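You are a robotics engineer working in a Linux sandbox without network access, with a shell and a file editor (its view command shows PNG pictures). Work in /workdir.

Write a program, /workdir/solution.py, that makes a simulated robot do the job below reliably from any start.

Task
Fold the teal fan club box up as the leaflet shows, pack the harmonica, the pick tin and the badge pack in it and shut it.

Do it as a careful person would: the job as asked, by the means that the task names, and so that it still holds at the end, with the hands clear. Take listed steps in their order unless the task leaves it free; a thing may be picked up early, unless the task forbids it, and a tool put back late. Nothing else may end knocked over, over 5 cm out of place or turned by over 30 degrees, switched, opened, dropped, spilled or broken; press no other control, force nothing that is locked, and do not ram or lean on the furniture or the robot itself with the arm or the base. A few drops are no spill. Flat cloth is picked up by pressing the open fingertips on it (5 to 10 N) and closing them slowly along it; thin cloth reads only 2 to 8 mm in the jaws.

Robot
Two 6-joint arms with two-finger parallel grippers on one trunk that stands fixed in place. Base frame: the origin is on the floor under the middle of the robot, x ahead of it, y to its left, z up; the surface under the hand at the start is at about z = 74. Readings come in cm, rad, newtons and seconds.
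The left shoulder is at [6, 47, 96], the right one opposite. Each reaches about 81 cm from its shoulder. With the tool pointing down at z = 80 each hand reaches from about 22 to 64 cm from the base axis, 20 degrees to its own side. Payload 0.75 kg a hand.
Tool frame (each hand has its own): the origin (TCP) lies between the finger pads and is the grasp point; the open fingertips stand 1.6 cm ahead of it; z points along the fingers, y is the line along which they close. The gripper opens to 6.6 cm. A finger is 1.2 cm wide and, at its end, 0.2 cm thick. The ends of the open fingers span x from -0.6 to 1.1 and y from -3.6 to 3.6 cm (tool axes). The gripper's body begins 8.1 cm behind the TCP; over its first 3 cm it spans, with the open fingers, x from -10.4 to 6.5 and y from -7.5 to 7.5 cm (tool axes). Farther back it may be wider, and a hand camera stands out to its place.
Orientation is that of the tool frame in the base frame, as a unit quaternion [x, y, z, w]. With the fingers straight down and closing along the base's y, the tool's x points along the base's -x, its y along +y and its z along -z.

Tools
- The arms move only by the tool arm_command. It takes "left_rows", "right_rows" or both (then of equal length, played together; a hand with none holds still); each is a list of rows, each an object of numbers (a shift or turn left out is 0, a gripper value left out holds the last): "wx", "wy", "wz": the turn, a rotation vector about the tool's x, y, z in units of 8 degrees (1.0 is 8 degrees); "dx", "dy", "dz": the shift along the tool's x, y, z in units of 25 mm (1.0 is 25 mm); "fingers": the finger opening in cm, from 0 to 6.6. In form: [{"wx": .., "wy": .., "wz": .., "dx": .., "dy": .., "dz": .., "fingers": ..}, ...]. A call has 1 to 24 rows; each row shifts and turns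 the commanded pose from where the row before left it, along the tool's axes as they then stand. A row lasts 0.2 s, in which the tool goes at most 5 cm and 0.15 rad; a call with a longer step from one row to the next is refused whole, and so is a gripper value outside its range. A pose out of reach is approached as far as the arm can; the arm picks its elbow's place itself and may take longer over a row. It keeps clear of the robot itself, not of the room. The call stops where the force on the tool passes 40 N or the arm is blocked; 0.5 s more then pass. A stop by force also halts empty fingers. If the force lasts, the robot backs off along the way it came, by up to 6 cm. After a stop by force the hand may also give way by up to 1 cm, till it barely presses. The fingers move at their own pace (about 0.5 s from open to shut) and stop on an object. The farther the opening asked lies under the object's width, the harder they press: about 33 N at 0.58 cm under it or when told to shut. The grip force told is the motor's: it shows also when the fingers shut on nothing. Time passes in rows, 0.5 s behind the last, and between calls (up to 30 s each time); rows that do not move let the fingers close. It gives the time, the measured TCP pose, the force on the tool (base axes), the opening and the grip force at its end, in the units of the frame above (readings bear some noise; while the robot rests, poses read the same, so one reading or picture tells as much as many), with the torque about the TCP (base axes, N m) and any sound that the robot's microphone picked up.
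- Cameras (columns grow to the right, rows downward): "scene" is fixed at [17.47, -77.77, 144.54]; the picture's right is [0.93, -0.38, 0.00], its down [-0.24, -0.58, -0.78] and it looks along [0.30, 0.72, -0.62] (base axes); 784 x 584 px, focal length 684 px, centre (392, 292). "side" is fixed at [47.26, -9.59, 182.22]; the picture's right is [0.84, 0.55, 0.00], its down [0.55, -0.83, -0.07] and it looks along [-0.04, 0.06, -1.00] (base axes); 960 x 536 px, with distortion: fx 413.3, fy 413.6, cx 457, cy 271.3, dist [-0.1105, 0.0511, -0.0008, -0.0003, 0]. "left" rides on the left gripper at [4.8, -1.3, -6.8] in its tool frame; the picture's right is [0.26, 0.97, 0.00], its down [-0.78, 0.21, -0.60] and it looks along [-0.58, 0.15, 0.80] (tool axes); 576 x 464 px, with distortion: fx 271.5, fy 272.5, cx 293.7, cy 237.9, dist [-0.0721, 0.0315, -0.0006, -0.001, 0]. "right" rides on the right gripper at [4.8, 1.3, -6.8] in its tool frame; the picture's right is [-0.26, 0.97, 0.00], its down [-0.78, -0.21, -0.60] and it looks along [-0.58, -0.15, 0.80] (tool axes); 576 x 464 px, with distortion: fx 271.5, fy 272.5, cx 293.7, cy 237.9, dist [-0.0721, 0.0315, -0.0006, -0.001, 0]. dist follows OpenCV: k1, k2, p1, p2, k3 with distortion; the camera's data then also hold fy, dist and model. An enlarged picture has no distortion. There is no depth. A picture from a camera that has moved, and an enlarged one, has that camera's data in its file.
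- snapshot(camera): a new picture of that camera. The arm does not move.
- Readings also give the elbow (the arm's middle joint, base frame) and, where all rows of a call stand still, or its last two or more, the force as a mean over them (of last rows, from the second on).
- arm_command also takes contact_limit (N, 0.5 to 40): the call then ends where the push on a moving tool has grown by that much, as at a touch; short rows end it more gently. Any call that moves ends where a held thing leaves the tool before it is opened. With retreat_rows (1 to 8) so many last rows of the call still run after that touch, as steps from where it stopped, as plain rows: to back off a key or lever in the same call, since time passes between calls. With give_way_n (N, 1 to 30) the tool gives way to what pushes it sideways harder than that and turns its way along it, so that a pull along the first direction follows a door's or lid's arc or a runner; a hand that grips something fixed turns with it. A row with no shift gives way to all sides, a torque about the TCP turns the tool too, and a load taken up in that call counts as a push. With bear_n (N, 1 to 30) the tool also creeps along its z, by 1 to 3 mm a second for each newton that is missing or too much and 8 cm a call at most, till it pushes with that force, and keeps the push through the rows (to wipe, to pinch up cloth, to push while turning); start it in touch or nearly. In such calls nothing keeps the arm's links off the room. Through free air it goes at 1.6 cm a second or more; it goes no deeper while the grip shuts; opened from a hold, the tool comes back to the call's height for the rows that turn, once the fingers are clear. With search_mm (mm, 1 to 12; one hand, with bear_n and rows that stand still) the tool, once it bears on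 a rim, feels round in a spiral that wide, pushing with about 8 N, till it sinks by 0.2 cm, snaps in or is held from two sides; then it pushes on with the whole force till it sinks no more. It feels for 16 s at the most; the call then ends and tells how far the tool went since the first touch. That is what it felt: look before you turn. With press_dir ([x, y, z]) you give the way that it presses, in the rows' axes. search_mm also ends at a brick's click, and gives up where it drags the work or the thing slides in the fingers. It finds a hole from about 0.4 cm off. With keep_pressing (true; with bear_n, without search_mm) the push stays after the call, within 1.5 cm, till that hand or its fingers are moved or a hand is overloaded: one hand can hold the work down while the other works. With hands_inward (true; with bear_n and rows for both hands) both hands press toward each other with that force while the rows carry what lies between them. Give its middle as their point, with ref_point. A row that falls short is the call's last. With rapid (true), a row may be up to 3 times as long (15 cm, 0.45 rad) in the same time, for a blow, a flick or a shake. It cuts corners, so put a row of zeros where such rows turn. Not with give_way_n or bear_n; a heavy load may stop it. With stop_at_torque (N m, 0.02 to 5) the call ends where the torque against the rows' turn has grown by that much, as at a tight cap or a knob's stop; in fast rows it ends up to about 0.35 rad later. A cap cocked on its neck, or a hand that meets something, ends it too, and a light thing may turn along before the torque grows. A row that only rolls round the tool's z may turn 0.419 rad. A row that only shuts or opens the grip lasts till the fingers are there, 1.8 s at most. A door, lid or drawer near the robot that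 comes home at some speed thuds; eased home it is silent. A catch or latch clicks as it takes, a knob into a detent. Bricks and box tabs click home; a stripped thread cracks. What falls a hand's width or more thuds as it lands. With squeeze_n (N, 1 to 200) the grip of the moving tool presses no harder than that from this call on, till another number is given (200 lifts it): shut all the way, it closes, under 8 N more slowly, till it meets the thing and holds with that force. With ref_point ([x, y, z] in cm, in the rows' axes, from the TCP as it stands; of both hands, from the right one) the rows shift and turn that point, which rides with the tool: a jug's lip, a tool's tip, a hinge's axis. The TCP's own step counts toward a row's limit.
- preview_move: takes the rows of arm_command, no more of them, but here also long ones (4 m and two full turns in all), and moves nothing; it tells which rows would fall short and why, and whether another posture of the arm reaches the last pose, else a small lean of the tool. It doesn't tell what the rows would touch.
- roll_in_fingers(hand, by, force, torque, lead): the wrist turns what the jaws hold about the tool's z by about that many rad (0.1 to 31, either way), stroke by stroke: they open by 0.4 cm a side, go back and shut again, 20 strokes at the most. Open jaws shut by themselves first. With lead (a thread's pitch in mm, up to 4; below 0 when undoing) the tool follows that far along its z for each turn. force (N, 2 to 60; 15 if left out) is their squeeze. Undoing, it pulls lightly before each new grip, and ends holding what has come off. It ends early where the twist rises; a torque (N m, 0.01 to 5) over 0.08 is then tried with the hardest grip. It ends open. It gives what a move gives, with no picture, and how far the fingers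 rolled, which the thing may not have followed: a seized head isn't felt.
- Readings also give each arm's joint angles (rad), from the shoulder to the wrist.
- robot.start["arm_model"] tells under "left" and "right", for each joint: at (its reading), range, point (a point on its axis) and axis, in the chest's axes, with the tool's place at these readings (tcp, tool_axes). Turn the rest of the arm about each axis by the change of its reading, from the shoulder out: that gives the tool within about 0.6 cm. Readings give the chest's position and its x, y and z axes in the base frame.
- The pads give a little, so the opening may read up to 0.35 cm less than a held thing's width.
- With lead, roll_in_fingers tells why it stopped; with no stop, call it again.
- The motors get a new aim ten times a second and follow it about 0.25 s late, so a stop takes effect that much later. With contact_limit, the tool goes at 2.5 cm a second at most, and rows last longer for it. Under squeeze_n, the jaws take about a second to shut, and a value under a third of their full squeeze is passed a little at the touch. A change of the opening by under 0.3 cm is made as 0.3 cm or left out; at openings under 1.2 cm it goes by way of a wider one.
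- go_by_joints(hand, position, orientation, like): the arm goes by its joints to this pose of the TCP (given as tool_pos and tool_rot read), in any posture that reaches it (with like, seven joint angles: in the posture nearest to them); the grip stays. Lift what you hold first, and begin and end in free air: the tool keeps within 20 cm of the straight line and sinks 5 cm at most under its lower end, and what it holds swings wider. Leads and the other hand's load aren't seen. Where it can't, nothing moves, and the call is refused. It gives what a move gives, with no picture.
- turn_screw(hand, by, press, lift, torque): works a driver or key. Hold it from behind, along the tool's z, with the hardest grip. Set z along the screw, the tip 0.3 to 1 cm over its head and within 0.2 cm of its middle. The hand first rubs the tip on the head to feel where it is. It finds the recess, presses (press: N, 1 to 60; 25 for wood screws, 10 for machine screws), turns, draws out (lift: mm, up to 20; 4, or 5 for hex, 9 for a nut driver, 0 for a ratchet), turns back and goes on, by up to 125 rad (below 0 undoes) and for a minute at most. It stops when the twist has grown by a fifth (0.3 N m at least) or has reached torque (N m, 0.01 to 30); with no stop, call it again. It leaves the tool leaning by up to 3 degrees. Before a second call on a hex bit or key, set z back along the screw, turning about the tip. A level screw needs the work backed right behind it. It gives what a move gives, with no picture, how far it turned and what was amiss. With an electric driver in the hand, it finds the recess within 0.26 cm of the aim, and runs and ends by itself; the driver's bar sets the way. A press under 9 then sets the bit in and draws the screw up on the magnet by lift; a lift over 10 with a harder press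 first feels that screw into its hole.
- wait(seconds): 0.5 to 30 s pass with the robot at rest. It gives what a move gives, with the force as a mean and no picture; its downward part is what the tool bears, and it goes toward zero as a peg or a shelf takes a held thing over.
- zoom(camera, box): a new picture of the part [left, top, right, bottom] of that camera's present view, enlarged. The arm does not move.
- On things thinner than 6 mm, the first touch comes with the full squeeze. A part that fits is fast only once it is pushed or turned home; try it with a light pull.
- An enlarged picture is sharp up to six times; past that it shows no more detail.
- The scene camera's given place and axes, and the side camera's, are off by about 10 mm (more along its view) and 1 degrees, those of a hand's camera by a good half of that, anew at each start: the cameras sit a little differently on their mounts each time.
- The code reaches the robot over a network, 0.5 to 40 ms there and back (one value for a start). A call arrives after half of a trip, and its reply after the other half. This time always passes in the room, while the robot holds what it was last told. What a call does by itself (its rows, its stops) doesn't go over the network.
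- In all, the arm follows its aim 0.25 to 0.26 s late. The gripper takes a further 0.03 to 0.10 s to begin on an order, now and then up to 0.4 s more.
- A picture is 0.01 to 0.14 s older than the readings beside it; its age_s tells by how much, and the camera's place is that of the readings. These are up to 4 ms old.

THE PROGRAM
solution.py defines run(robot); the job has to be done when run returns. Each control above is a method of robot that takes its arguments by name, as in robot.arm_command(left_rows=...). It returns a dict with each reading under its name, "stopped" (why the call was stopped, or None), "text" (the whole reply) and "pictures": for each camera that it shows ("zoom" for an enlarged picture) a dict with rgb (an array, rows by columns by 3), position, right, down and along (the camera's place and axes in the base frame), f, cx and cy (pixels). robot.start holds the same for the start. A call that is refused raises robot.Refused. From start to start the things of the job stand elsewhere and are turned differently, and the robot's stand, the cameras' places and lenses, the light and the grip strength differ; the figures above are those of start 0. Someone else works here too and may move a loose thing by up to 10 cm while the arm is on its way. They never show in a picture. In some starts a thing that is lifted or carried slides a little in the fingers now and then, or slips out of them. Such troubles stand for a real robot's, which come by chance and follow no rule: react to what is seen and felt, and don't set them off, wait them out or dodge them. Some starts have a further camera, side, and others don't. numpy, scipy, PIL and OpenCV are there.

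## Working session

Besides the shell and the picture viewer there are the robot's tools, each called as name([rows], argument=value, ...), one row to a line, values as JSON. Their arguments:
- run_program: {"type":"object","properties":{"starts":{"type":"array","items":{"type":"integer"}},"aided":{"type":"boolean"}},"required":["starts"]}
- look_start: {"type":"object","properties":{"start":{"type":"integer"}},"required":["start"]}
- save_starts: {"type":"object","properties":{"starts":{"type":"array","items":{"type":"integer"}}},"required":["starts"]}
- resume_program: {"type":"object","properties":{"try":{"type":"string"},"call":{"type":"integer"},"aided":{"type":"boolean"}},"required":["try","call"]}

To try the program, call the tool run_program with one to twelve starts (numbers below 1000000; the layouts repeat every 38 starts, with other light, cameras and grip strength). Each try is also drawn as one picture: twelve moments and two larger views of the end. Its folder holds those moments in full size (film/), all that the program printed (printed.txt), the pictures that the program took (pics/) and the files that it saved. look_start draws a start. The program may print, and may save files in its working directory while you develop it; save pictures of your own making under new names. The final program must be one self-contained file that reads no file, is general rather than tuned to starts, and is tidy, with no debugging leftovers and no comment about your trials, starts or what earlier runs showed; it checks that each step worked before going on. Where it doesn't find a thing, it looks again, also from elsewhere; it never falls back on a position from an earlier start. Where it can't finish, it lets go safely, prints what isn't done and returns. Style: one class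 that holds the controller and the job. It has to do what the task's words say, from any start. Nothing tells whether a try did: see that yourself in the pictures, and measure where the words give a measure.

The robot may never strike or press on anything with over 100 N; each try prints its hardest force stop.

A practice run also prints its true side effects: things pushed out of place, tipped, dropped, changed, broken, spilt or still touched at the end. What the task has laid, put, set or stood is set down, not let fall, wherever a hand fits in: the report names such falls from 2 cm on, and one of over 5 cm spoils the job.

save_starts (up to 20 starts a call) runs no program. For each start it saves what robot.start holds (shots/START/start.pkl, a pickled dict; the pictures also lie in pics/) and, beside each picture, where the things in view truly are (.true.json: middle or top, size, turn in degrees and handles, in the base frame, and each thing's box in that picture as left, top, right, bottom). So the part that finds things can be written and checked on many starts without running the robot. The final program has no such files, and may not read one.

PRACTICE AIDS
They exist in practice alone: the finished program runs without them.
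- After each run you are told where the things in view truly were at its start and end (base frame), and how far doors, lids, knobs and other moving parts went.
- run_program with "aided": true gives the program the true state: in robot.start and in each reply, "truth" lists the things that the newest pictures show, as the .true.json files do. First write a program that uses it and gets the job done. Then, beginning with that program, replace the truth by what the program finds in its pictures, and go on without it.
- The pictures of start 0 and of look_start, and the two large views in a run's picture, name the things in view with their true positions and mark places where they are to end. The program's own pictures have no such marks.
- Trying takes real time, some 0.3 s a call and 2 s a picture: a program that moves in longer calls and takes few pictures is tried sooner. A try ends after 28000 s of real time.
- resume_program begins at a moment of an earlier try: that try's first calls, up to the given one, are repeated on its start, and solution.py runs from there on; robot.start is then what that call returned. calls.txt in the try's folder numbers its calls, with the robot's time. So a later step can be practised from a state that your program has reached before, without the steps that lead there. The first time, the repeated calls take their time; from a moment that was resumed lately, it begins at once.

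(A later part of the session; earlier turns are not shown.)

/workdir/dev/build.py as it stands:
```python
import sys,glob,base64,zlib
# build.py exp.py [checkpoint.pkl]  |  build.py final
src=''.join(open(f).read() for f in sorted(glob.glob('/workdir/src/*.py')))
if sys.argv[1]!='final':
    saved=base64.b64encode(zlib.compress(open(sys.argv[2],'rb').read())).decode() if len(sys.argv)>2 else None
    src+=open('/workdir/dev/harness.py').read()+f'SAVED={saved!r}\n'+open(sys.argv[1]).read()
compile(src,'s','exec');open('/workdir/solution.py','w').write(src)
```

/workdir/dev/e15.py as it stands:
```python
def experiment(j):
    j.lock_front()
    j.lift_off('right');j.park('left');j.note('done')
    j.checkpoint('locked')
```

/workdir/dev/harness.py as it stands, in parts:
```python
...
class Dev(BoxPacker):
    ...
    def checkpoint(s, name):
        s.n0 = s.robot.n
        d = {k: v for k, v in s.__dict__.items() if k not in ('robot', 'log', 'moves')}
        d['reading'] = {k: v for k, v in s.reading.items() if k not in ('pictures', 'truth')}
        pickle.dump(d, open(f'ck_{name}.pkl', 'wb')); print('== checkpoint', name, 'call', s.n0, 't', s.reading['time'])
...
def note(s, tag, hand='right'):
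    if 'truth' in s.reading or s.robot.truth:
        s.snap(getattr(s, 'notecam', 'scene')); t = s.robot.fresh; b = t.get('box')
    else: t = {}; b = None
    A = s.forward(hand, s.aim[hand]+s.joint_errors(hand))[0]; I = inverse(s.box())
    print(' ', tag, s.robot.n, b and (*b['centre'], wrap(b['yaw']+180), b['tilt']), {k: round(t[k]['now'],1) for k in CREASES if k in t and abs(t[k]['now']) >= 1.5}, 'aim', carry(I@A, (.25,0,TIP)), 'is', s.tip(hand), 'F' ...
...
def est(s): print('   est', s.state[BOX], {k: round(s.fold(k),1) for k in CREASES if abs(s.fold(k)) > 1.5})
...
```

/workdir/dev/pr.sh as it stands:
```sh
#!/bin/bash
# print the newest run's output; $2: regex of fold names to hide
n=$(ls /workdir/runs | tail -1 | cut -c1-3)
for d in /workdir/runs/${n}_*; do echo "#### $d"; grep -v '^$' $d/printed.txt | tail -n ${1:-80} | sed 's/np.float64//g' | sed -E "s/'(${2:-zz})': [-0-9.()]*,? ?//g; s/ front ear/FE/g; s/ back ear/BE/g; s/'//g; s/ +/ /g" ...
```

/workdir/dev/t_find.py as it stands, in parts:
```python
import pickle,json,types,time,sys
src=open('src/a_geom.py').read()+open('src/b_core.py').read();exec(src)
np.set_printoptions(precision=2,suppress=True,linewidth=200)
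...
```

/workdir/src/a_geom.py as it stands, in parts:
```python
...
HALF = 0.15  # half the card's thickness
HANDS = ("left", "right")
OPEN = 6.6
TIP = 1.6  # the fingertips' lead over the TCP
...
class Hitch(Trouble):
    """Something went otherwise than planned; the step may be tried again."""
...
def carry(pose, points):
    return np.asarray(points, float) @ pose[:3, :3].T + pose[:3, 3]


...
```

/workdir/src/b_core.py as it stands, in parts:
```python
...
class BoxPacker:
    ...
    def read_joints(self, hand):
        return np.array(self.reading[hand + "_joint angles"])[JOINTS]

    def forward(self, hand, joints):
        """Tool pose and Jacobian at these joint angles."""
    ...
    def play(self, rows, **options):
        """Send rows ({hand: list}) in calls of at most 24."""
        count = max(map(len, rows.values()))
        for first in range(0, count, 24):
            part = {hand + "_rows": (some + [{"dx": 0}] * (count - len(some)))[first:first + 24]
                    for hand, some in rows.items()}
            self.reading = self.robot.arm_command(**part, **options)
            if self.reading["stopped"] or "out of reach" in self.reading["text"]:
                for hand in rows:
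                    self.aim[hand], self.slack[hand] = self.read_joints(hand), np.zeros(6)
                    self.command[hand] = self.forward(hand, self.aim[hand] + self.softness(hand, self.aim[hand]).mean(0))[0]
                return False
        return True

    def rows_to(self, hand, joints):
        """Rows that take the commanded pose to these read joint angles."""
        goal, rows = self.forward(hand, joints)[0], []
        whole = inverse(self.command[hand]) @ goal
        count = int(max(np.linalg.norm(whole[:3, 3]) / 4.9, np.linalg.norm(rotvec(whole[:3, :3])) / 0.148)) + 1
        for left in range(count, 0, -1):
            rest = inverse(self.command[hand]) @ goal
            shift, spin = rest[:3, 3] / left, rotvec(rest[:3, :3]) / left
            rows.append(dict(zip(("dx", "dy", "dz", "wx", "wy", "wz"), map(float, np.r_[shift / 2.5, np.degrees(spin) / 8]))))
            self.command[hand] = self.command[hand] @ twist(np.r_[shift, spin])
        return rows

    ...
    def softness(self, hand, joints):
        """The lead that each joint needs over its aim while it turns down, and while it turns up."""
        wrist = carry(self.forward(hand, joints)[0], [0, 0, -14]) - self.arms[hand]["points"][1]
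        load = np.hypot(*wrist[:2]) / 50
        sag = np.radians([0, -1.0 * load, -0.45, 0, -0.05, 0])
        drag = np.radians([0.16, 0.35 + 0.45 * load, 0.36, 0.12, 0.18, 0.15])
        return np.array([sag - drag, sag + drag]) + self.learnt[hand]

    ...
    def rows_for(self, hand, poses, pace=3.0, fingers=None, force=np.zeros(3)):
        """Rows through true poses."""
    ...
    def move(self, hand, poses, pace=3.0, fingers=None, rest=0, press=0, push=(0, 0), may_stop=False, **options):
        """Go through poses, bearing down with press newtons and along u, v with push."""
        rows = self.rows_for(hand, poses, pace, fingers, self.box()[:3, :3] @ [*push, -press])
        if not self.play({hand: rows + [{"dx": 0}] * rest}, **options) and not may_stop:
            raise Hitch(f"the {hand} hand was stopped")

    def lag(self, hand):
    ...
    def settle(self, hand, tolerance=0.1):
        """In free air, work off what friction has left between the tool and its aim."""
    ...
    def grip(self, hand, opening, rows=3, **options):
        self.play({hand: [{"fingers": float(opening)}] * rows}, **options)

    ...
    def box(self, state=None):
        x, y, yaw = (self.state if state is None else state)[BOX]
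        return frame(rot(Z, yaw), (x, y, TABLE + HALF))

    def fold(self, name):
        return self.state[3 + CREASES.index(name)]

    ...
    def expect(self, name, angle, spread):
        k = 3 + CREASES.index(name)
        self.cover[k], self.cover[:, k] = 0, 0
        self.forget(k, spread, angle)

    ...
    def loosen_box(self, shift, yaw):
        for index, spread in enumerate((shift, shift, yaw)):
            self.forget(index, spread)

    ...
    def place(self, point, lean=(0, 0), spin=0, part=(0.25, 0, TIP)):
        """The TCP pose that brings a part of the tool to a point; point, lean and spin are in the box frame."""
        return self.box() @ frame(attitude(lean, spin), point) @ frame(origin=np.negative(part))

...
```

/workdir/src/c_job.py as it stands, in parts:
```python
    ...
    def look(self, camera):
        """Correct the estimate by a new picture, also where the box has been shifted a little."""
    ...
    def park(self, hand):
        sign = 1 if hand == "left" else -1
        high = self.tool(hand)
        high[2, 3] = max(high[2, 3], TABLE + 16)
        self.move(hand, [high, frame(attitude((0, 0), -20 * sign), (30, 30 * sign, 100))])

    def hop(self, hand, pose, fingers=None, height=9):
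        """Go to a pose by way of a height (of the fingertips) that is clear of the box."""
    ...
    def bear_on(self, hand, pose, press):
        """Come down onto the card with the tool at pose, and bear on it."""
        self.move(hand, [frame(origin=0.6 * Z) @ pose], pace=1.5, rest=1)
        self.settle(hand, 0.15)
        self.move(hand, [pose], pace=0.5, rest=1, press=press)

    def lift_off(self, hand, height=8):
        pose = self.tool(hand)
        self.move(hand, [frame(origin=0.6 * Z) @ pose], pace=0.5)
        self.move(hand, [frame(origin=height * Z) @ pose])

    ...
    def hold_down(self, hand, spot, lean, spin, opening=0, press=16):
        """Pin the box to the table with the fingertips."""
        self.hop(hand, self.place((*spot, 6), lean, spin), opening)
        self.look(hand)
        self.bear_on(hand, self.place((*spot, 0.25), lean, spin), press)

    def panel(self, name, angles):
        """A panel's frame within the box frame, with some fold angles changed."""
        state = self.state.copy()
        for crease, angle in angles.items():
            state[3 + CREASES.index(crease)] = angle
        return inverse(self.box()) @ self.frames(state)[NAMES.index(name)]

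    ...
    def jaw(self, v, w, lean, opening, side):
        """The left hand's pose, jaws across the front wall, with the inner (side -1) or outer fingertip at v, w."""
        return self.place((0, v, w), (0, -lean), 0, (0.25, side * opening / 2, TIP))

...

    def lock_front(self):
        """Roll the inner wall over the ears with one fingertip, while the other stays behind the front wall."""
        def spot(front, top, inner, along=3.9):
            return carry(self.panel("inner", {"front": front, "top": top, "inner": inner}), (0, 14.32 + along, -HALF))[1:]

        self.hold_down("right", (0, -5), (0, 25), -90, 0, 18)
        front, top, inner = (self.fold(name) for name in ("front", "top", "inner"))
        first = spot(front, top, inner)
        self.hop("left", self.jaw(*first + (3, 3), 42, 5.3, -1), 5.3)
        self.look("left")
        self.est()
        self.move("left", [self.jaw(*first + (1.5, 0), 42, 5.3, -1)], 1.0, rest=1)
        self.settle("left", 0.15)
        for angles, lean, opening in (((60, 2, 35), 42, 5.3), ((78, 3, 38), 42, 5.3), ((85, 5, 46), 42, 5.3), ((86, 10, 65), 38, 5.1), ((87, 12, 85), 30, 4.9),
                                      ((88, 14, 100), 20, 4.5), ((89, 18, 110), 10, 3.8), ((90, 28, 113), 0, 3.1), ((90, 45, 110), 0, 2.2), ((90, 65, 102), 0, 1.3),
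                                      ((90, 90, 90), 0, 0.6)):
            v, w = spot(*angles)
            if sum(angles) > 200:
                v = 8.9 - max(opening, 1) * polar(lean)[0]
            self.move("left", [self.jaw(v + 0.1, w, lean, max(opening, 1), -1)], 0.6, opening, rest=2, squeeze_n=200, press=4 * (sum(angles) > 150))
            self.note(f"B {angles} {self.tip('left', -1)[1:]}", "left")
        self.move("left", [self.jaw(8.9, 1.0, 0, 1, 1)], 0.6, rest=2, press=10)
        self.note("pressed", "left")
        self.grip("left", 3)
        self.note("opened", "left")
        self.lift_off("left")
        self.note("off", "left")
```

```bash
cd /workdir; python3 - <<'E'
s=open('src/b_core.py').read()
a=s.index('''            if self.reading["stopped"] or "out of reach"''')
b=s.index("    def rows_to(")
s=s[:a]+'''            if self.reading["stopped"]:
                self.after_stop()
                return False
            if "out of reach" in self.reading["text"]:
                raise Hitch("a pose was out of reach")
        return True

    def after_stop(self):
        """A stop makes both arms hold where they are: take note, and let a hand that pins the box bear on again."""
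        holding, self.holding = self.holding, dict.fromkeys(HANDS)
        for hand in HANDS:
            self.aim[hand], self.slack[hand] = self.read_joints(hand), np.zeros(6)
            self.command[hand] = self.forward(hand, self.aim[hand] + self.softness(hand, self.aim[hand]).mean(0))[0]
        for hand, hold in holding.items():
            if hold:
                self.pin(hand, *hold)

'''+s[b:]
s=s.replace('''        rows = self.rows_for(hand, poses, pace, fingers, self.box()[:3, :3] @ [*push, -press])
        if not self.play({hand: rows + [{"dx": 0}] * rest}, **options) and not may_stop:
            raise Hitch(f"the {hand} hand was stopped")
''','''        self.holding[hand] = None
        rows = self.rows_for(hand, poses, pace, fingers, self.box()[:3, :3] @ [*push, -press])
        arrived = self.play({hand: rows + [{"dx": 0}] * rest}, **options)
        if not arrived and not may_stop:
            raise Hitch(f"the {hand} hand was stopped")
        return arrived

    def pin(self, hand, pose, press):
        if not self.move(hand, [pose], 0.5, rest=1, press=press, may_stop=True):
            press *= 0.7
            self.move(hand, [pose], 0.5, rest=1, press=press)
        self.holding[hand] = pose, press
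''')
open('src/b_core.py','w').write(s)
s=open('src/c_job.py').read()
s=s.replace("        self.move(hand, [pose], pace=0.5, rest=1, press=press)\n","        self.pin(hand, pose, press)\n")
s=s.replace('''            self.move("left", [self.jaw(v + 0.1, w, lean, max(opening, 1), -1)], 0.6, opening, rest=2, squeeze_n=200, press=4 * (sum(angles) > 150))
''','''            for _ in range(3):
                if self.move("left", [self.jaw(v + 0.1, w, lean, max(opening, 1), -1)], 0.6, opening, rest=2, squeeze_n=200, press=4 * (sum(angles) > 150), may_stop=True):
                    break
''')
open('src/c_job.py','w').write(s)
E
python3 dev/build.py dev/e15.py runs/050_start2/ck_front.pkl; python3 dev/mock.py 2 | tail -1
```

```text
ok 460 40
```

resume_program(try="050_start2", call=431, aided=true)

```text
start 2: the program ran to its end; ended at 667 s after 45 calls; force stops 0; side effects: none; picture: runs/052_start2/film.png
truly, at the start (base frame, cm): teal fan club box middle [39.8, -9.8, 74.1], turned 174.0 degrees; harmonica middle [49.1, 19.6, 75.8], turned 95.0 degrees; teal fan club box inside top [39.8, -9.9, 74.3], turned 174.0 degrees; pick tin middle [41.1, 18.8, 75.8], turned 95.0 degrees; badge pack middle [31.6, 18.0, 75.9], turned 95.0 degrees; teal fan club box right side middle [29.2, -8.7, 74.1], turned to -0.0 degrees (shut 90.0, open 0.0); teal fan club box right front ear middle [30.3, 2.5, 74.1], turned to -0.0 degrees (shut 90.0, open 0.0); teal fan club box right back ear middle [28.1, -19.8, 74.1], turned to 0.0 degrees (shut 90.0, open 0.0); picking board middle [39.6, 18.7, 74.4], turned 95.0 degrees; teal fan club box front wall middle [40.9, 1.3, 74.1], turned to -0.0 degrees (shut 90.0, open 0.0); teal fan club box back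 wall middle [38.7, -20.9, 74.1], turned to -0.0 degrees (shut 90.0, open 0.0); teal fan club box wall top middle [41.2, 4.2, 74.1], turned to -0.0 degrees (shut 90.0, open 0.0); teal fan club box inner wall middle [41.5, 7.0, 74.1], turned to 0.0 degrees (shut 90.0, open 0.0); teal fan club box left side middle [50.4, -10.8, 74.1], turned to -0.0 degrees (shut 90.0, open 0.0); teal fan club box right lid wing middle [28.0, -30.9, 74.1], turned to 0.0 degrees (shut 90.0, open 0.0); teal fan club box left front ear middle [51.5, 0.4, 74.1], turned to -0.0 degrees (shut 90.0, open 0.0)
truly, at the end (base frame, cm): teal fan club box middle [34.5, -10.0, 74.1], turned -179.0 degrees; harmonica middle [49.1, 19.6, 75.8], turned 95.0 degrees; teal fan club box inside top [34.5, -10.2, 74.3], turned -179.0 degrees; pick tin middle [41.1, 18.8, 75.8], turned 95.0 degrees; badge pack middle [31.6, 18.0, 75.9], turned 95.0 degrees; teal fan club box right back ear middle [28.8, -18.9, 77.0], turned to 78.4 degrees (shut 90.0, open 0.0); teal fan club box left back ear middle [40.4, -18.8, 77.1], turned to 79.4 degrees (shut 90.0, open 0.0); teal fan club box back wall middle [34.6, -21.2, 74.2], turned to 0.3 degrees (shut 90.0, open 0.0); teal fan club box right side middle [26.0, -10.1, 76.6], turned to 82.3 degrees (shut 90.0, open 0.0); teal fan club box left side middle [43.1, -9.9, 76.6], turned to 79.7 degrees (shut 90.0, open 0.0); teal fan club box inner wall middle [34.4, 0.0, 80.0], turned to 71.9 degrees (shut 90.0, open 0.0); teal fan club box right front ear middle [28.8, -1.3, 77.0], turned to 80.9 degrees (shut 90.0, open 0.0); teal fan club box left front ear middle [40.1, -1.3, 77.1], turned to 82.9 degrees (shut 90.0, open 0.0); teal fan club box front wall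 middle [34.4, 0.3, 76.1], turned to 50.0 degrees (shut 90.0, open 0.0); teal fan club box lid middle [34.7, -31.8, 74.2], turned to -0.3 degrees (shut 90.0, open 0.0); teal fan club box wall top middle [34.4, 2.0, 78.3], turned to 24.5 degrees (shut 90.0, open 0.0)
truly, parts that move: teal fan club box right side turns from 90 (shut) to 0 (open) degrees: -0 at the start, -0 to 87.3 on the way, 82.3 at the end; teal fan club box right front ear turns from 90 (shut) to 0 (open) degrees: -0 at the start, -0 to 93 on the way, 80.9 at the end; teal fan club box right back ear turns from 90 (shut) to 0 (open) degrees: 0 at the start, 0 to 79.4 on the way, 78.4 at the end; teal fan club box front wall turns from 90 (shut) to 0 (open) degrees: -0 at the start, -0 to 91 on the way, 50 at the end; teal fan club box back wall turns from 90 (shut) to 0 (open) degrees: -0 at the start, -0 to 0.5 on the way, 0.3 at the end; teal fan club box wall top turns from 90 (shut) to 0 (open) degrees: -0 at the start, -0 to 51.2 on the way, 24.5 at the end; teal fan club box inner wall turns from 90 (shut) to 0 (open) degrees: 0 at the start, 0 to 123.2 on the way, 71.9 at the end; teal fan club box left side turns from 90 (shut) to 0 (open) degrees: -0 at the start, -0 to 87.6 on the way, 79.7 at the end
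```

```bash
cd /workdir; dev/pr.sh 18 'near back ear|far back ear|far front ear'
```

```text
#### /workdir/runs/052_start2
 est [35.15 -9.45 0.61] {front: (46.0), top: (2.1), inner: (31.2), near: (82.7), nearFE: (79.5), far: (79.5), }
 B (60, 2, 35) [11.44 8.77] 445 (34.4, -10.0, 74.1, 1.0, 0) {front: 57.3, inner: 33.3, near: 81.2, nearFE: 82.1, far: 79.7, } aim [ 0. 13.21 7.03] is [-0.12 13.4 7.01] F [-4. 5. 2.] w 5.25 0.1
 B (78, 3, 38) [8.35 8.95] 447 (34.4, -10.0, 74.1, 1.0, 0) {front: 73.9, top: 2.7, inner: 38.6, near: 80.0, nearFE: 85.8, far: 78.9, } aim [ 0. 10.11 7.25] is [-0.01 10.3 7.19] F [-4. 6. 3.] w 5.25 0.1
 B (85, 5, 46) [6.61 8.48] 449 (34.5, -10.0, 74.1, 1.0, 0) {front: 81.1, top: 4.8, inner: 46.6, near: 79.8, nearFE: 87.5, far: 78.7, } aim [0. 8.46 6.68] is [0.01 8.56 6.72] F [-5. 5. 3.] w 5.25 0.1
 B (86, 10, 65) [5.64 6.77] 451 (34.5, -10.0, 74.1, 1.0, 0) {front: 79.8, top: 11.0, inner: 73.0, near: 79.8, nearFE: 87.2, far: 78.6, } aim [-0. 7.41 5.49] is [-0.02 7.63 5.23] F [-3. 5. 5.] w 5.03 1.1
 B (87, 12, 85) [4.95 5.63] 453 (34.5, -10.0, 74.1, 1.0, 0) {front: 85.0, top: 11.2, inner: 86.9, near: 79.8, nearFE: 88.5, far: 79.3, } aim [-0. 7.14 4.3 ] is [0.02 7.12 4.37] F [-4. 4. 5.] w 5.03 1.8
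 B (88, 14, 100) [4.38 5.07] 455 (34.5, -10.0, 74.1, 1.0, 0) {front: 91.0, top: 11.3, inner: 89.7, near: 80.0, nearFE: 93.0, far: 81.7, } aim [-0. 6.89 3.55] is [0.06 6.54 4.24] F [-4. 6. 10.] w 4.62 1.4
 B (89, 18, 110) [4.68 4.29] 457 (34.5, -10.0, 74.1, 1.0, 0) {front: 90.7, top: 12.0, inner: 102.4, near: 81.2, nearFE: 91.1, far: 84.7, } aim [-0. 7.13 3.07] is [0.07 6.56 3.92] F [-3. 6. 11.] w 3.85 0.7
 B (90, 28, 113) [5.16 3.62] 459 (34.5, -10.0, 74.1, 1.0, 0) {front: 89.5, top: 16.5, inner: 111.9, near: 83.1, nearFE: 89.5, far: 83.3, } aim [-0. 7.45 2.65] is [0.08 6.75 3.58] F [-2. 3. 10.] w 3.18 2.5
 B (90, 45, 110) [5.78 3.6 ] 461 (34.5, -10.0, 74.1, 1.0, 0) {front: 89.6, top: 19.8, inner: 116.9, near: 84.4, nearFE: 89.5, far: 84.4, } aim [-0. 7.9 2. ] is [0.08 7.04 3.55] F [ 3. -8. 9.] w 2.52 11.9
 B (90, 65, 102) [6.33 3.57] 463 (34.5, -10.0, 74.1, 1.0, 0) {front: 89.7, top: 26.1, inner: 119.4, near: 85.3, nearFE: 89.6, far: 85.4, } aim [-0. 8.35 1.51] is [0.07 7.31 3.53] F [ 5. -10. 13.] w 1.96 22.2
 B (90, 90, 90) [6.65 3.46] 465 (34.5, -10.0, 74.1, 1.0, 0) {front: 90.1, top: 31.6, inner: 123.2, near: 86.2, nearFE: 89.6, far: 86.2, } aim [-0. 8.5 1.1] is [0.09 7.44 3.43] F [-3. 2. 18.] w 1.59 22.1
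 pressed 467 (34.5, -10.0, 74.1, 1.0, 0) {front: 90.5, top: 51.2, inner: 123.2, near: 87.2, nearFE: 90.0, far: 87.3, } aim [-0. 8.4 1. ] is [0.14 7.74 2.62] F [-4. 6. 23.] w 1.07 16.1
 opened 469 (34.5, -10.0, 74.1, 1.0, 0) {front: 90.5, top: 49.3, inner: 122.4, near: 87.3, nearFE: 89.9, far: 87.6, } aim [-0. 8.4 1. ] is [-0.32 8.34 0.24] F [ 1. -5. 4.] w 3.03 1.3
 off 472 (34.5, -9.9, 74.1, 1.0, 0) {front: 50.2, top: 24.5, inner: 72.1, near: 82.3, nearFE: 81.1, far: 79.8, } aim [-0.32 8.34 8.24] is [-0.69 8.16 7.79] F [ 0. -1. -3.] w 2.96 0.1
 done 476 (34.5, -10.0, 74.1, 1.0, 0) {front: 50.0, top: 24.5, inner: 71.9, near: 82.3, nearFE: 80.9, far: 79.7, } aim [-0.27 -5.55 8.28] is [-0.2 -5.63 8.62] F [ 0. 0. -4.] w 0.0 1.5
== checkpoint locked call 476 t 667.0
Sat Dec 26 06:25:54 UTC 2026
```

```bash
cd /workdir; python3 - <<'E'
s=open('src/c_job.py').read()
i=s.index("        for angles, lean, opening in (((60, 2, 35)")
j=s.index('''        self.note("pressed", "left")''')
s=s[:i]+'''        for angles in ((60, 2, 35), (78, 3, 38), (85, 5, 46), (86, 10, 65), (87, 12, 85), (88, 14, 98), (89, 20, 106), (90, 32, 108), (90, 50, 105), (90, 70, 98), (90, 90, 90)):
            tip = spot(*angles)
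            span = (8.85, 1.2) - tip
            lean, opening = min(42, np.degrees(np.arctan2(-span[1], span[0]))), min(5.3, np.linalg.norm(span))
            lean, told = (max(lean, 0), opening) if opening > 1.2 else (0, 0)
            for _ in range(3):
                if self.move("left", [self.jaw(*tip, lean, opening, -1)], 0.6, told, rest=2, squeeze_n=200, press=5 * (sum(angles) > 180), may_stop=True):
                    break
            self.note(f"B {angles} {self.tip('left', -1)[1:]} {self.tip('left', 1)[1:]}", "left")
        self.move("left", [self.jaw(8.85, 0.8, 0, 1, 1)], 0.6, rest=2, press=15, may_stop=True)
'''+s[j:]
open('src/c_job.py','w').write(s)
E
python3 dev/build.py dev/e15.py runs/050_start2/ck_front.pkl; python3 dev/mock.py 2
```

```text
MOCK call 440 after  hands/stand/table/card/items [99.    9.9   4.68  3.55  1.11]
MOCK call 446 after B (85, 5, 46) [6.4 8.3] [10.34  4.76] hands/stand/table/card/items [99.    9.9   4.68  0.5   4.56]
MOCK call 447 after B (86, 10, 65) [5.29 6.9 ] [9.24 3.36] hands/stand/table/card/items [99.    9.9   4.68  0.31  3.04]
MOCK call 448 after B (87, 12, 85) [4.92 5.36] [8.86 1.82] hands/stand/table/card/items [99.    9.9   4.68  0.24  2.53]
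MOCK call 449 after B (88, 14, 98) [5.   4.27] [8.87 1.03] hands/stand/table/card/items [99.    9.9   4.68  0.13  2.87]
MOCK call 450 after B (89, 20, 106) [5.28 3.32] [8.89 1.02] hands/stand/table/card/items [99.    9.9   4.68  0.19  3.93]
MOCK call 451 after B (90, 32, 108) [5.73 2.46] [8.9 1. ] hands/stand/table/card/items [99.    9.9   4.68  0.09  5.02]
MOCK call 452 after B (90, 50, 105) [6.42 1.73] [8.91 0.99] hands/stand/table/card/items [4.75 9.9  4.68 0.69 6.06]
MOCK call 453 after B (90, 70, 98) [7.15 1.21] [8.92 0.98] hands/stand/table/card/items [ 3.45  9.9   4.68  1.2  22.1 ]
== checkpoint locked call 460 t 39.900000000000006
ok 460 40
```

resume_program(try="050_start2", call=431, aided=true)

```text
start 2: the program ran to its end; ended at 669 s after 47 calls; force stops 0; side effects: none; picture: runs/053_start2/film.png
truly, at the start (base frame, cm): teal fan club box middle [39.8, -9.8, 74.1], turned 174.0 degrees; harmonica middle [49.1, 19.6, 75.8], turned 95.0 degrees; teal fan club box inside top [39.8, -9.9, 74.3], turned 174.0 degrees; pick tin middle [41.1, 18.8, 75.8], turned 95.0 degrees; badge pack middle [31.6, 18.0, 75.9], turned 95.0 degrees; teal fan club box right side middle [29.2, -8.7, 74.1], turned to -0.0 degrees (shut 90.0, open 0.0); teal fan club box right front ear middle [30.3, 2.5, 74.1], turned to -0.0 degrees (shut 90.0, open 0.0); teal fan club box right back ear middle [28.1, -19.8, 74.1], turned to 0.0 degrees (shut 90.0, open 0.0); picking board middle [39.6, 18.7, 74.4], turned 95.0 degrees; teal fan club box front wall middle [40.9, 1.3, 74.1], turned to -0.0 degrees (shut 90.0, open 0.0); teal fan club box back wall middle [38.7, -20.9, 74.1], turned to -0.0 degrees (shut 90.0, open 0.0); teal fan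 club box wall top middle [41.2, 4.2, 74.1], turned to -0.0 degrees (shut 90.0, open 0.0); teal fan club box inner wall middle [41.5, 7.0, 74.1], turned to 0.0 degrees (shut 90.0, open 0.0); teal fan club box left side middle [50.4, -10.8, 74.1], turned to -0.0 degrees (shut 90.0, open 0.0); teal fan club box right lid wing middle [28.0, -30.9, 74.1], turned to 0.0 degrees (shut 90.0, open 0.0); teal fan club box left front ear middle [51.5, 0.4, 74.1], turned to -0.0 degrees (shut 90.0, open 0.0)
truly, at the end (base frame, cm): teal fan club box middle [34.4, -9.9, 74.1], turned -179.0 degrees; harmonica middle [49.1, 19.6, 75.8], turned 95.0 degrees; teal fan club box inside top [34.4, -10.1, 74.3], turned -179.0 degrees; pick tin middle [41.1, 18.8, 75.8], turned 95.0 degrees; badge pack middle [31.6, 18.0, 75.9], turned 95.0 degrees; teal fan club box right back ear middle [28.8, -18.9, 77.0], turned to 78.7 degrees (shut 90.0, open 0.0); teal fan club box left back ear middle [40.4, -18.7, 77.1], turned to 79.4 degrees (shut 90.0, open 0.0); teal fan club box back wall middle [34.5, -21.1, 74.2], turned to 0.1 degrees (shut 90.0, open 0.0); teal fan club box right side middle [25.9, -10.0, 76.6], turned to 82.3 degrees (shut 90.0, open 0.0); teal fan club box left side middle [43.0, -9.8, 76.6], turned to 79.7 degrees (shut 90.0, open 0.0); teal fan club box inner wall middle [34.3, -0.1, 79.8], turned to 72.3 degrees (shut 90.0, open 0.0); teal fan club box right front ear middle [28.7, -1.2, 77.0], turned to 80.9 degrees (shut 90.0, open 0.0); teal fan club box left front ear middle [40.1, -1.2, 77.1], turned to 82.9 degrees (shut 90.0, open 0.0); teal fan club box front wall middle [34.3, 0.3, 76.1], turned to 49.9 degrees (shut 90.0, open 0.0); teal fan club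 box lid middle [34.7, -31.8, 74.2], turned to -0.1 degrees (shut 90.0, open 0.0); teal fan club box wall top middle [34.3, 2.0, 78.3], turned to 29.3 degrees (shut 90.0, open 0.0)
truly, parts that move: teal fan club box right side turns from 90 (shut) to 0 (open) degrees: -0 at the start, -0 to 87.6 on the way, 82.3 at the end; teal fan club box right front ear turns from 90 (shut) to 0 (open) degrees: -0 at the start, -0 to 90.7 on the way, 80.9 at the end; teal fan club box right back ear turns from 90 (shut) to 0 (open) degrees: 0 at the start, 0 to 79.4 on the way, 78.7 at the end; teal fan club box front wall turns from 90 (shut) to 0 (open) degrees: -0 at the start, -0 to 90.5 on the way, 49.9 at the end; teal fan club box back wall turns from 90 (shut) to 0 (open) degrees: -0 at the start, -0 to 0.4 on the way, 0.1 at the end; teal fan club box wall top turns from 90 (shut) to 0 (open) degrees: -0 at the start, -0 to 59.3 on the way, 29.3 at the end; teal fan club box inner wall turns from 90 (shut) to 0 (open) degrees: 0 at the start, 0 to 123.1 on the way, 72.3 at the end; teal fan club box left side turns from 90 (shut) to 0 (open) degrees: -0 at the start, -0 to 87.7 on the way, 79.7 at the end
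```

```bash
cd /workdir; dev/pr.sh 15 'near back ear|far back ear|far front ear' | sed -E 's/aim \[[^]]*\] is \[[^]]*\]//'
```

```text
#### /workdir/runs/053_start2
 B (86, 10, 65) [5.12 7.5 ] [9.04 3.94] 449 (34.4, -10.0, 74.1, 1.0, 0) {front: 79.7, top: 9.8, inner: 66.9, near: 79.8, nearFE: 87.2, far: 78.7, }  F [-3. 5. 5.] w 5.29 1.3
 B (87, 12, 85) [4.7 5.66] [8.67 2.05] 451 (34.4, -10.0, 74.1, 1.0, 0) {front: 81.5, top: 11.6, inner: 88.5, near: 79.7, nearFE: 87.6, far: 79.5, }  F [-2. 3. 8.] w 5.37 1.9
 B (88, 14, 98) [4.51 5.32] [8.49 1.89] 453 (34.4, -10.0, 74.1, 1.0, 0) {front: 84.1, top: 8.4, inner: 93.7, near: 80.4, nearFE: 90.7, far: 80.9, }  F [-5. 7. 15.] w 5.25 7.1
 STOPPED call 454 stopped in row 4 (left hand): the held thing left the tool; the commanded pose is now the measured one
 B (89, 20, 106) [5.14 3.54] [8.79 1.21] 457 (34.5, -10.0, 74.1, 1.0, 0) {front: 89.7, top: 9.6, inner: 118.7, near: 83.9, nearFE: 89.5, far: 83.9, }  F [ 2. -3. 2.] w 4.33 2.3
 B (90, 32, 108) [5.34 2.91] [8.54 1.38] 459 (34.5, -9.9, 74.1, 1.0, 0) {front: 89.8, top: 17.3, inner: 119.9, near: 84.7, nearFE: 89.6, far: 84.7, }  F [-2. 2. 9.] w 3.55 2.7
 B (90, 50, 105) [5.95 2.06] [8.52 1.25] 461 (34.5, -9.9, 74.1, 1.0, 0) {front: 89.8, top: 33.3, inner: 119.9, near: 86.2, nearFE: 89.6, far: 86.2, }  F [0. 0. 7.] w 2.7 2.8
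 STOPPED call 462 stopped in row 6 (left hand): the held thing left the tool; the commanded pose is now the measured one
 B (90, 70, 98) [6.86 1.15] [8.62 0.9 ] 465 (34.5, -9.8, 74.1, 1.0, 0) {front: 90.5, top: 45.8, inner: 123.1, near: 87.3, nearFE: 89.9, far: 87.4, }  F [ 2. -4. -3.] w 1.78 2.1
 B (90, 90, 90) [7.63 0.95] [8.44 0.94] 467 (34.5, -9.8, 74.1, 1.0, 0) {front: 90.5, top: 58.6, inner: 120.8, near: 87.5, nearFE: 90.0, far: 87.7, }  F [-4. 4. 6.] w 0.81 27.1
 pressed 469 (34.5, -9.8, 74.1, 1.0, 0) {front: 90.5, top: 59.3, inner: 120.1, near: 87.6, nearFE: 90.0, far: 87.7, }  F [ 0. -1. 21.] w 0.81 27.1
 opened 471 (34.5, -9.8, 74.1, 1.0, 0) {front: 90.2, top: 53.8, inner: 119.2, near: 87.5, nearFE: 89.7, far: 87.7, }  F [-1. 2. 20.] w 2.89 0.0
 off 474 (34.5, -9.8, 74.1, 1.0, 0) {front: 50.2, top: 29.3, inner: 72.4, near: 86.8, nearFE: 84.6, far: 79.7, }  F [-1. 0. -4.] w 3.03 0.1
 done 478 (34.4, -9.9, 74.1, 1.0, 0) {front: 49.9, top: 29.3, inner: 72.3, near: 82.3, nearFE: 80.9, far: 79.7, }  F [ 2. 0. -4.] w 0.0 2.0
== checkpoint locked call 478 t 668.7
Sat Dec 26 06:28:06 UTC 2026
```

```bash
cd /workdir; python3 - <<'E'
s=open('src/c_job.py').read()
i=s.index("    def lock_front(self):")
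s=s[:i]+'''    def lock_front(self):
        """Roll the inner wall over the ears with one fingertip, while the other stays behind the front wall."""
        def spot(front, top, inner):
            return carry(self.panel("inner", {"front": front, "top": top, "inner": inner}), (0, 18.2, -HALF))[1:]

        def jaw(tip, lean, opening):
            return self.place((-4.2, *tip), (0, -lean), 180, (0.25, opening / 2, TIP))

        self.hold_down("right", (0, -5), (0, 25), -90, 0, 18)
        first = spot(*(self.fold(name) for name in ("front", "top", "inner")))
        self.hop("left", jaw(first + (3, 3), 42, 5.3), 5.3)
        self.look("left")
        self.est()
        self.move("left", [jaw(first + (1.5, 0), 42, 5.3)], 1.0, rest=1)
        self.settle("left", 0.15)
        for angles in ((60, 2, 35), (80, 3, 38), (87, 5, 46), (89, 10, 65), (90, 11, 85), (90, 11, 100), (90, 11, 116), (90, 22, 120), (90, 35, 120), (90, 47, 121), (90, 56, 121)):
            tip = spot(*angles)
            span = (9.2, 1.4) - tip
            lean, opening = np.clip(np.degrees(np.arctan2(-span[1], span[0])), 0, 42), min(5.3, np.linalg.norm(span))
            for _ in range(3):
                if self.move("left", [jaw(tip, lean, opening)], 0.6, opening, rest=2, squeeze_n=200, press=3 * (sum(angles) > 180), may_stop=True):
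                    break
            self.note(f"B {angles} {self.tip('left', 1)[1:]} {self.tip('left', -1)[1:]}", "left")
        self.move("left", [jaw((7.75, 1.5), 0, 1.2)], 0.6, 1.2, rest=2, may_stop=True)
        self.note("pinched", "left")
        for name, angle in (("front", 90), ("top", 52), ("inner", 122), ("near", 87), ("far", 87), ("near front ear", 90), ("far front ear", 90)):
            self.expect(name, angle, 2)
        self.loosen_box(0.2, 0.6)
        self.lift_off("right", 9)
        self.checkpoint("pinched")
        self.press_ridge()

    def press_ridge(self):
        def at(w):
            return self.place((5.8, 8.25, w), (-12, 15), -75)

        self.hop("right", at(10), OPEN, 10)
        self.look("right")
        self.est()
        self.grip("right", 0, 1)
        self.move("right", [at(6.2)], 1.5, rest=1)
        self.settle("right")
        self.note("over")
        for press in (6, 12, 18, 24):
            self.move("right", [at(5.2)], 0.5, rest=2, press=press, may_stop=True)
            self.note(f"press {press}")
        self.grip("left", 0, 4, squeeze_n=12)
        self.note("squeezed", "left")
        self.grip("left", 3)
        self.note("opened", "left")
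        self.lift_off("right", 5)
        self.note("off")
'''
open('src/c_job.py','w').write(s)
E
cat > dev/e15.py <<'E'
def experiment(j):
    j.lock_front()
    j.park('right');j.lift_off('left');j.park('left');j.note('done')
    j.checkpoint('locked')
E
python3 dev/build.py dev/e15.py runs/050_start2/ck_front.pkl; python3 dev/mock.py 2
```

```text
MOCK call 441 after  hands/stand/table/card/items [99.    3.22  4.68  3.55  1.12]
Traceback (most recent call last):
  File "<string>", line 1209, in run
  File "<string>", line 1223, in experiment
  File "<string>", line 1112, in lock_front
  File "<string>", line 531, in move
  File "<string>", line 520, in rows_for
  File "<string>", line 496, in trace
Hitch: the left hand cannot reach [31.1 -0.9 81.9] 445 21
```

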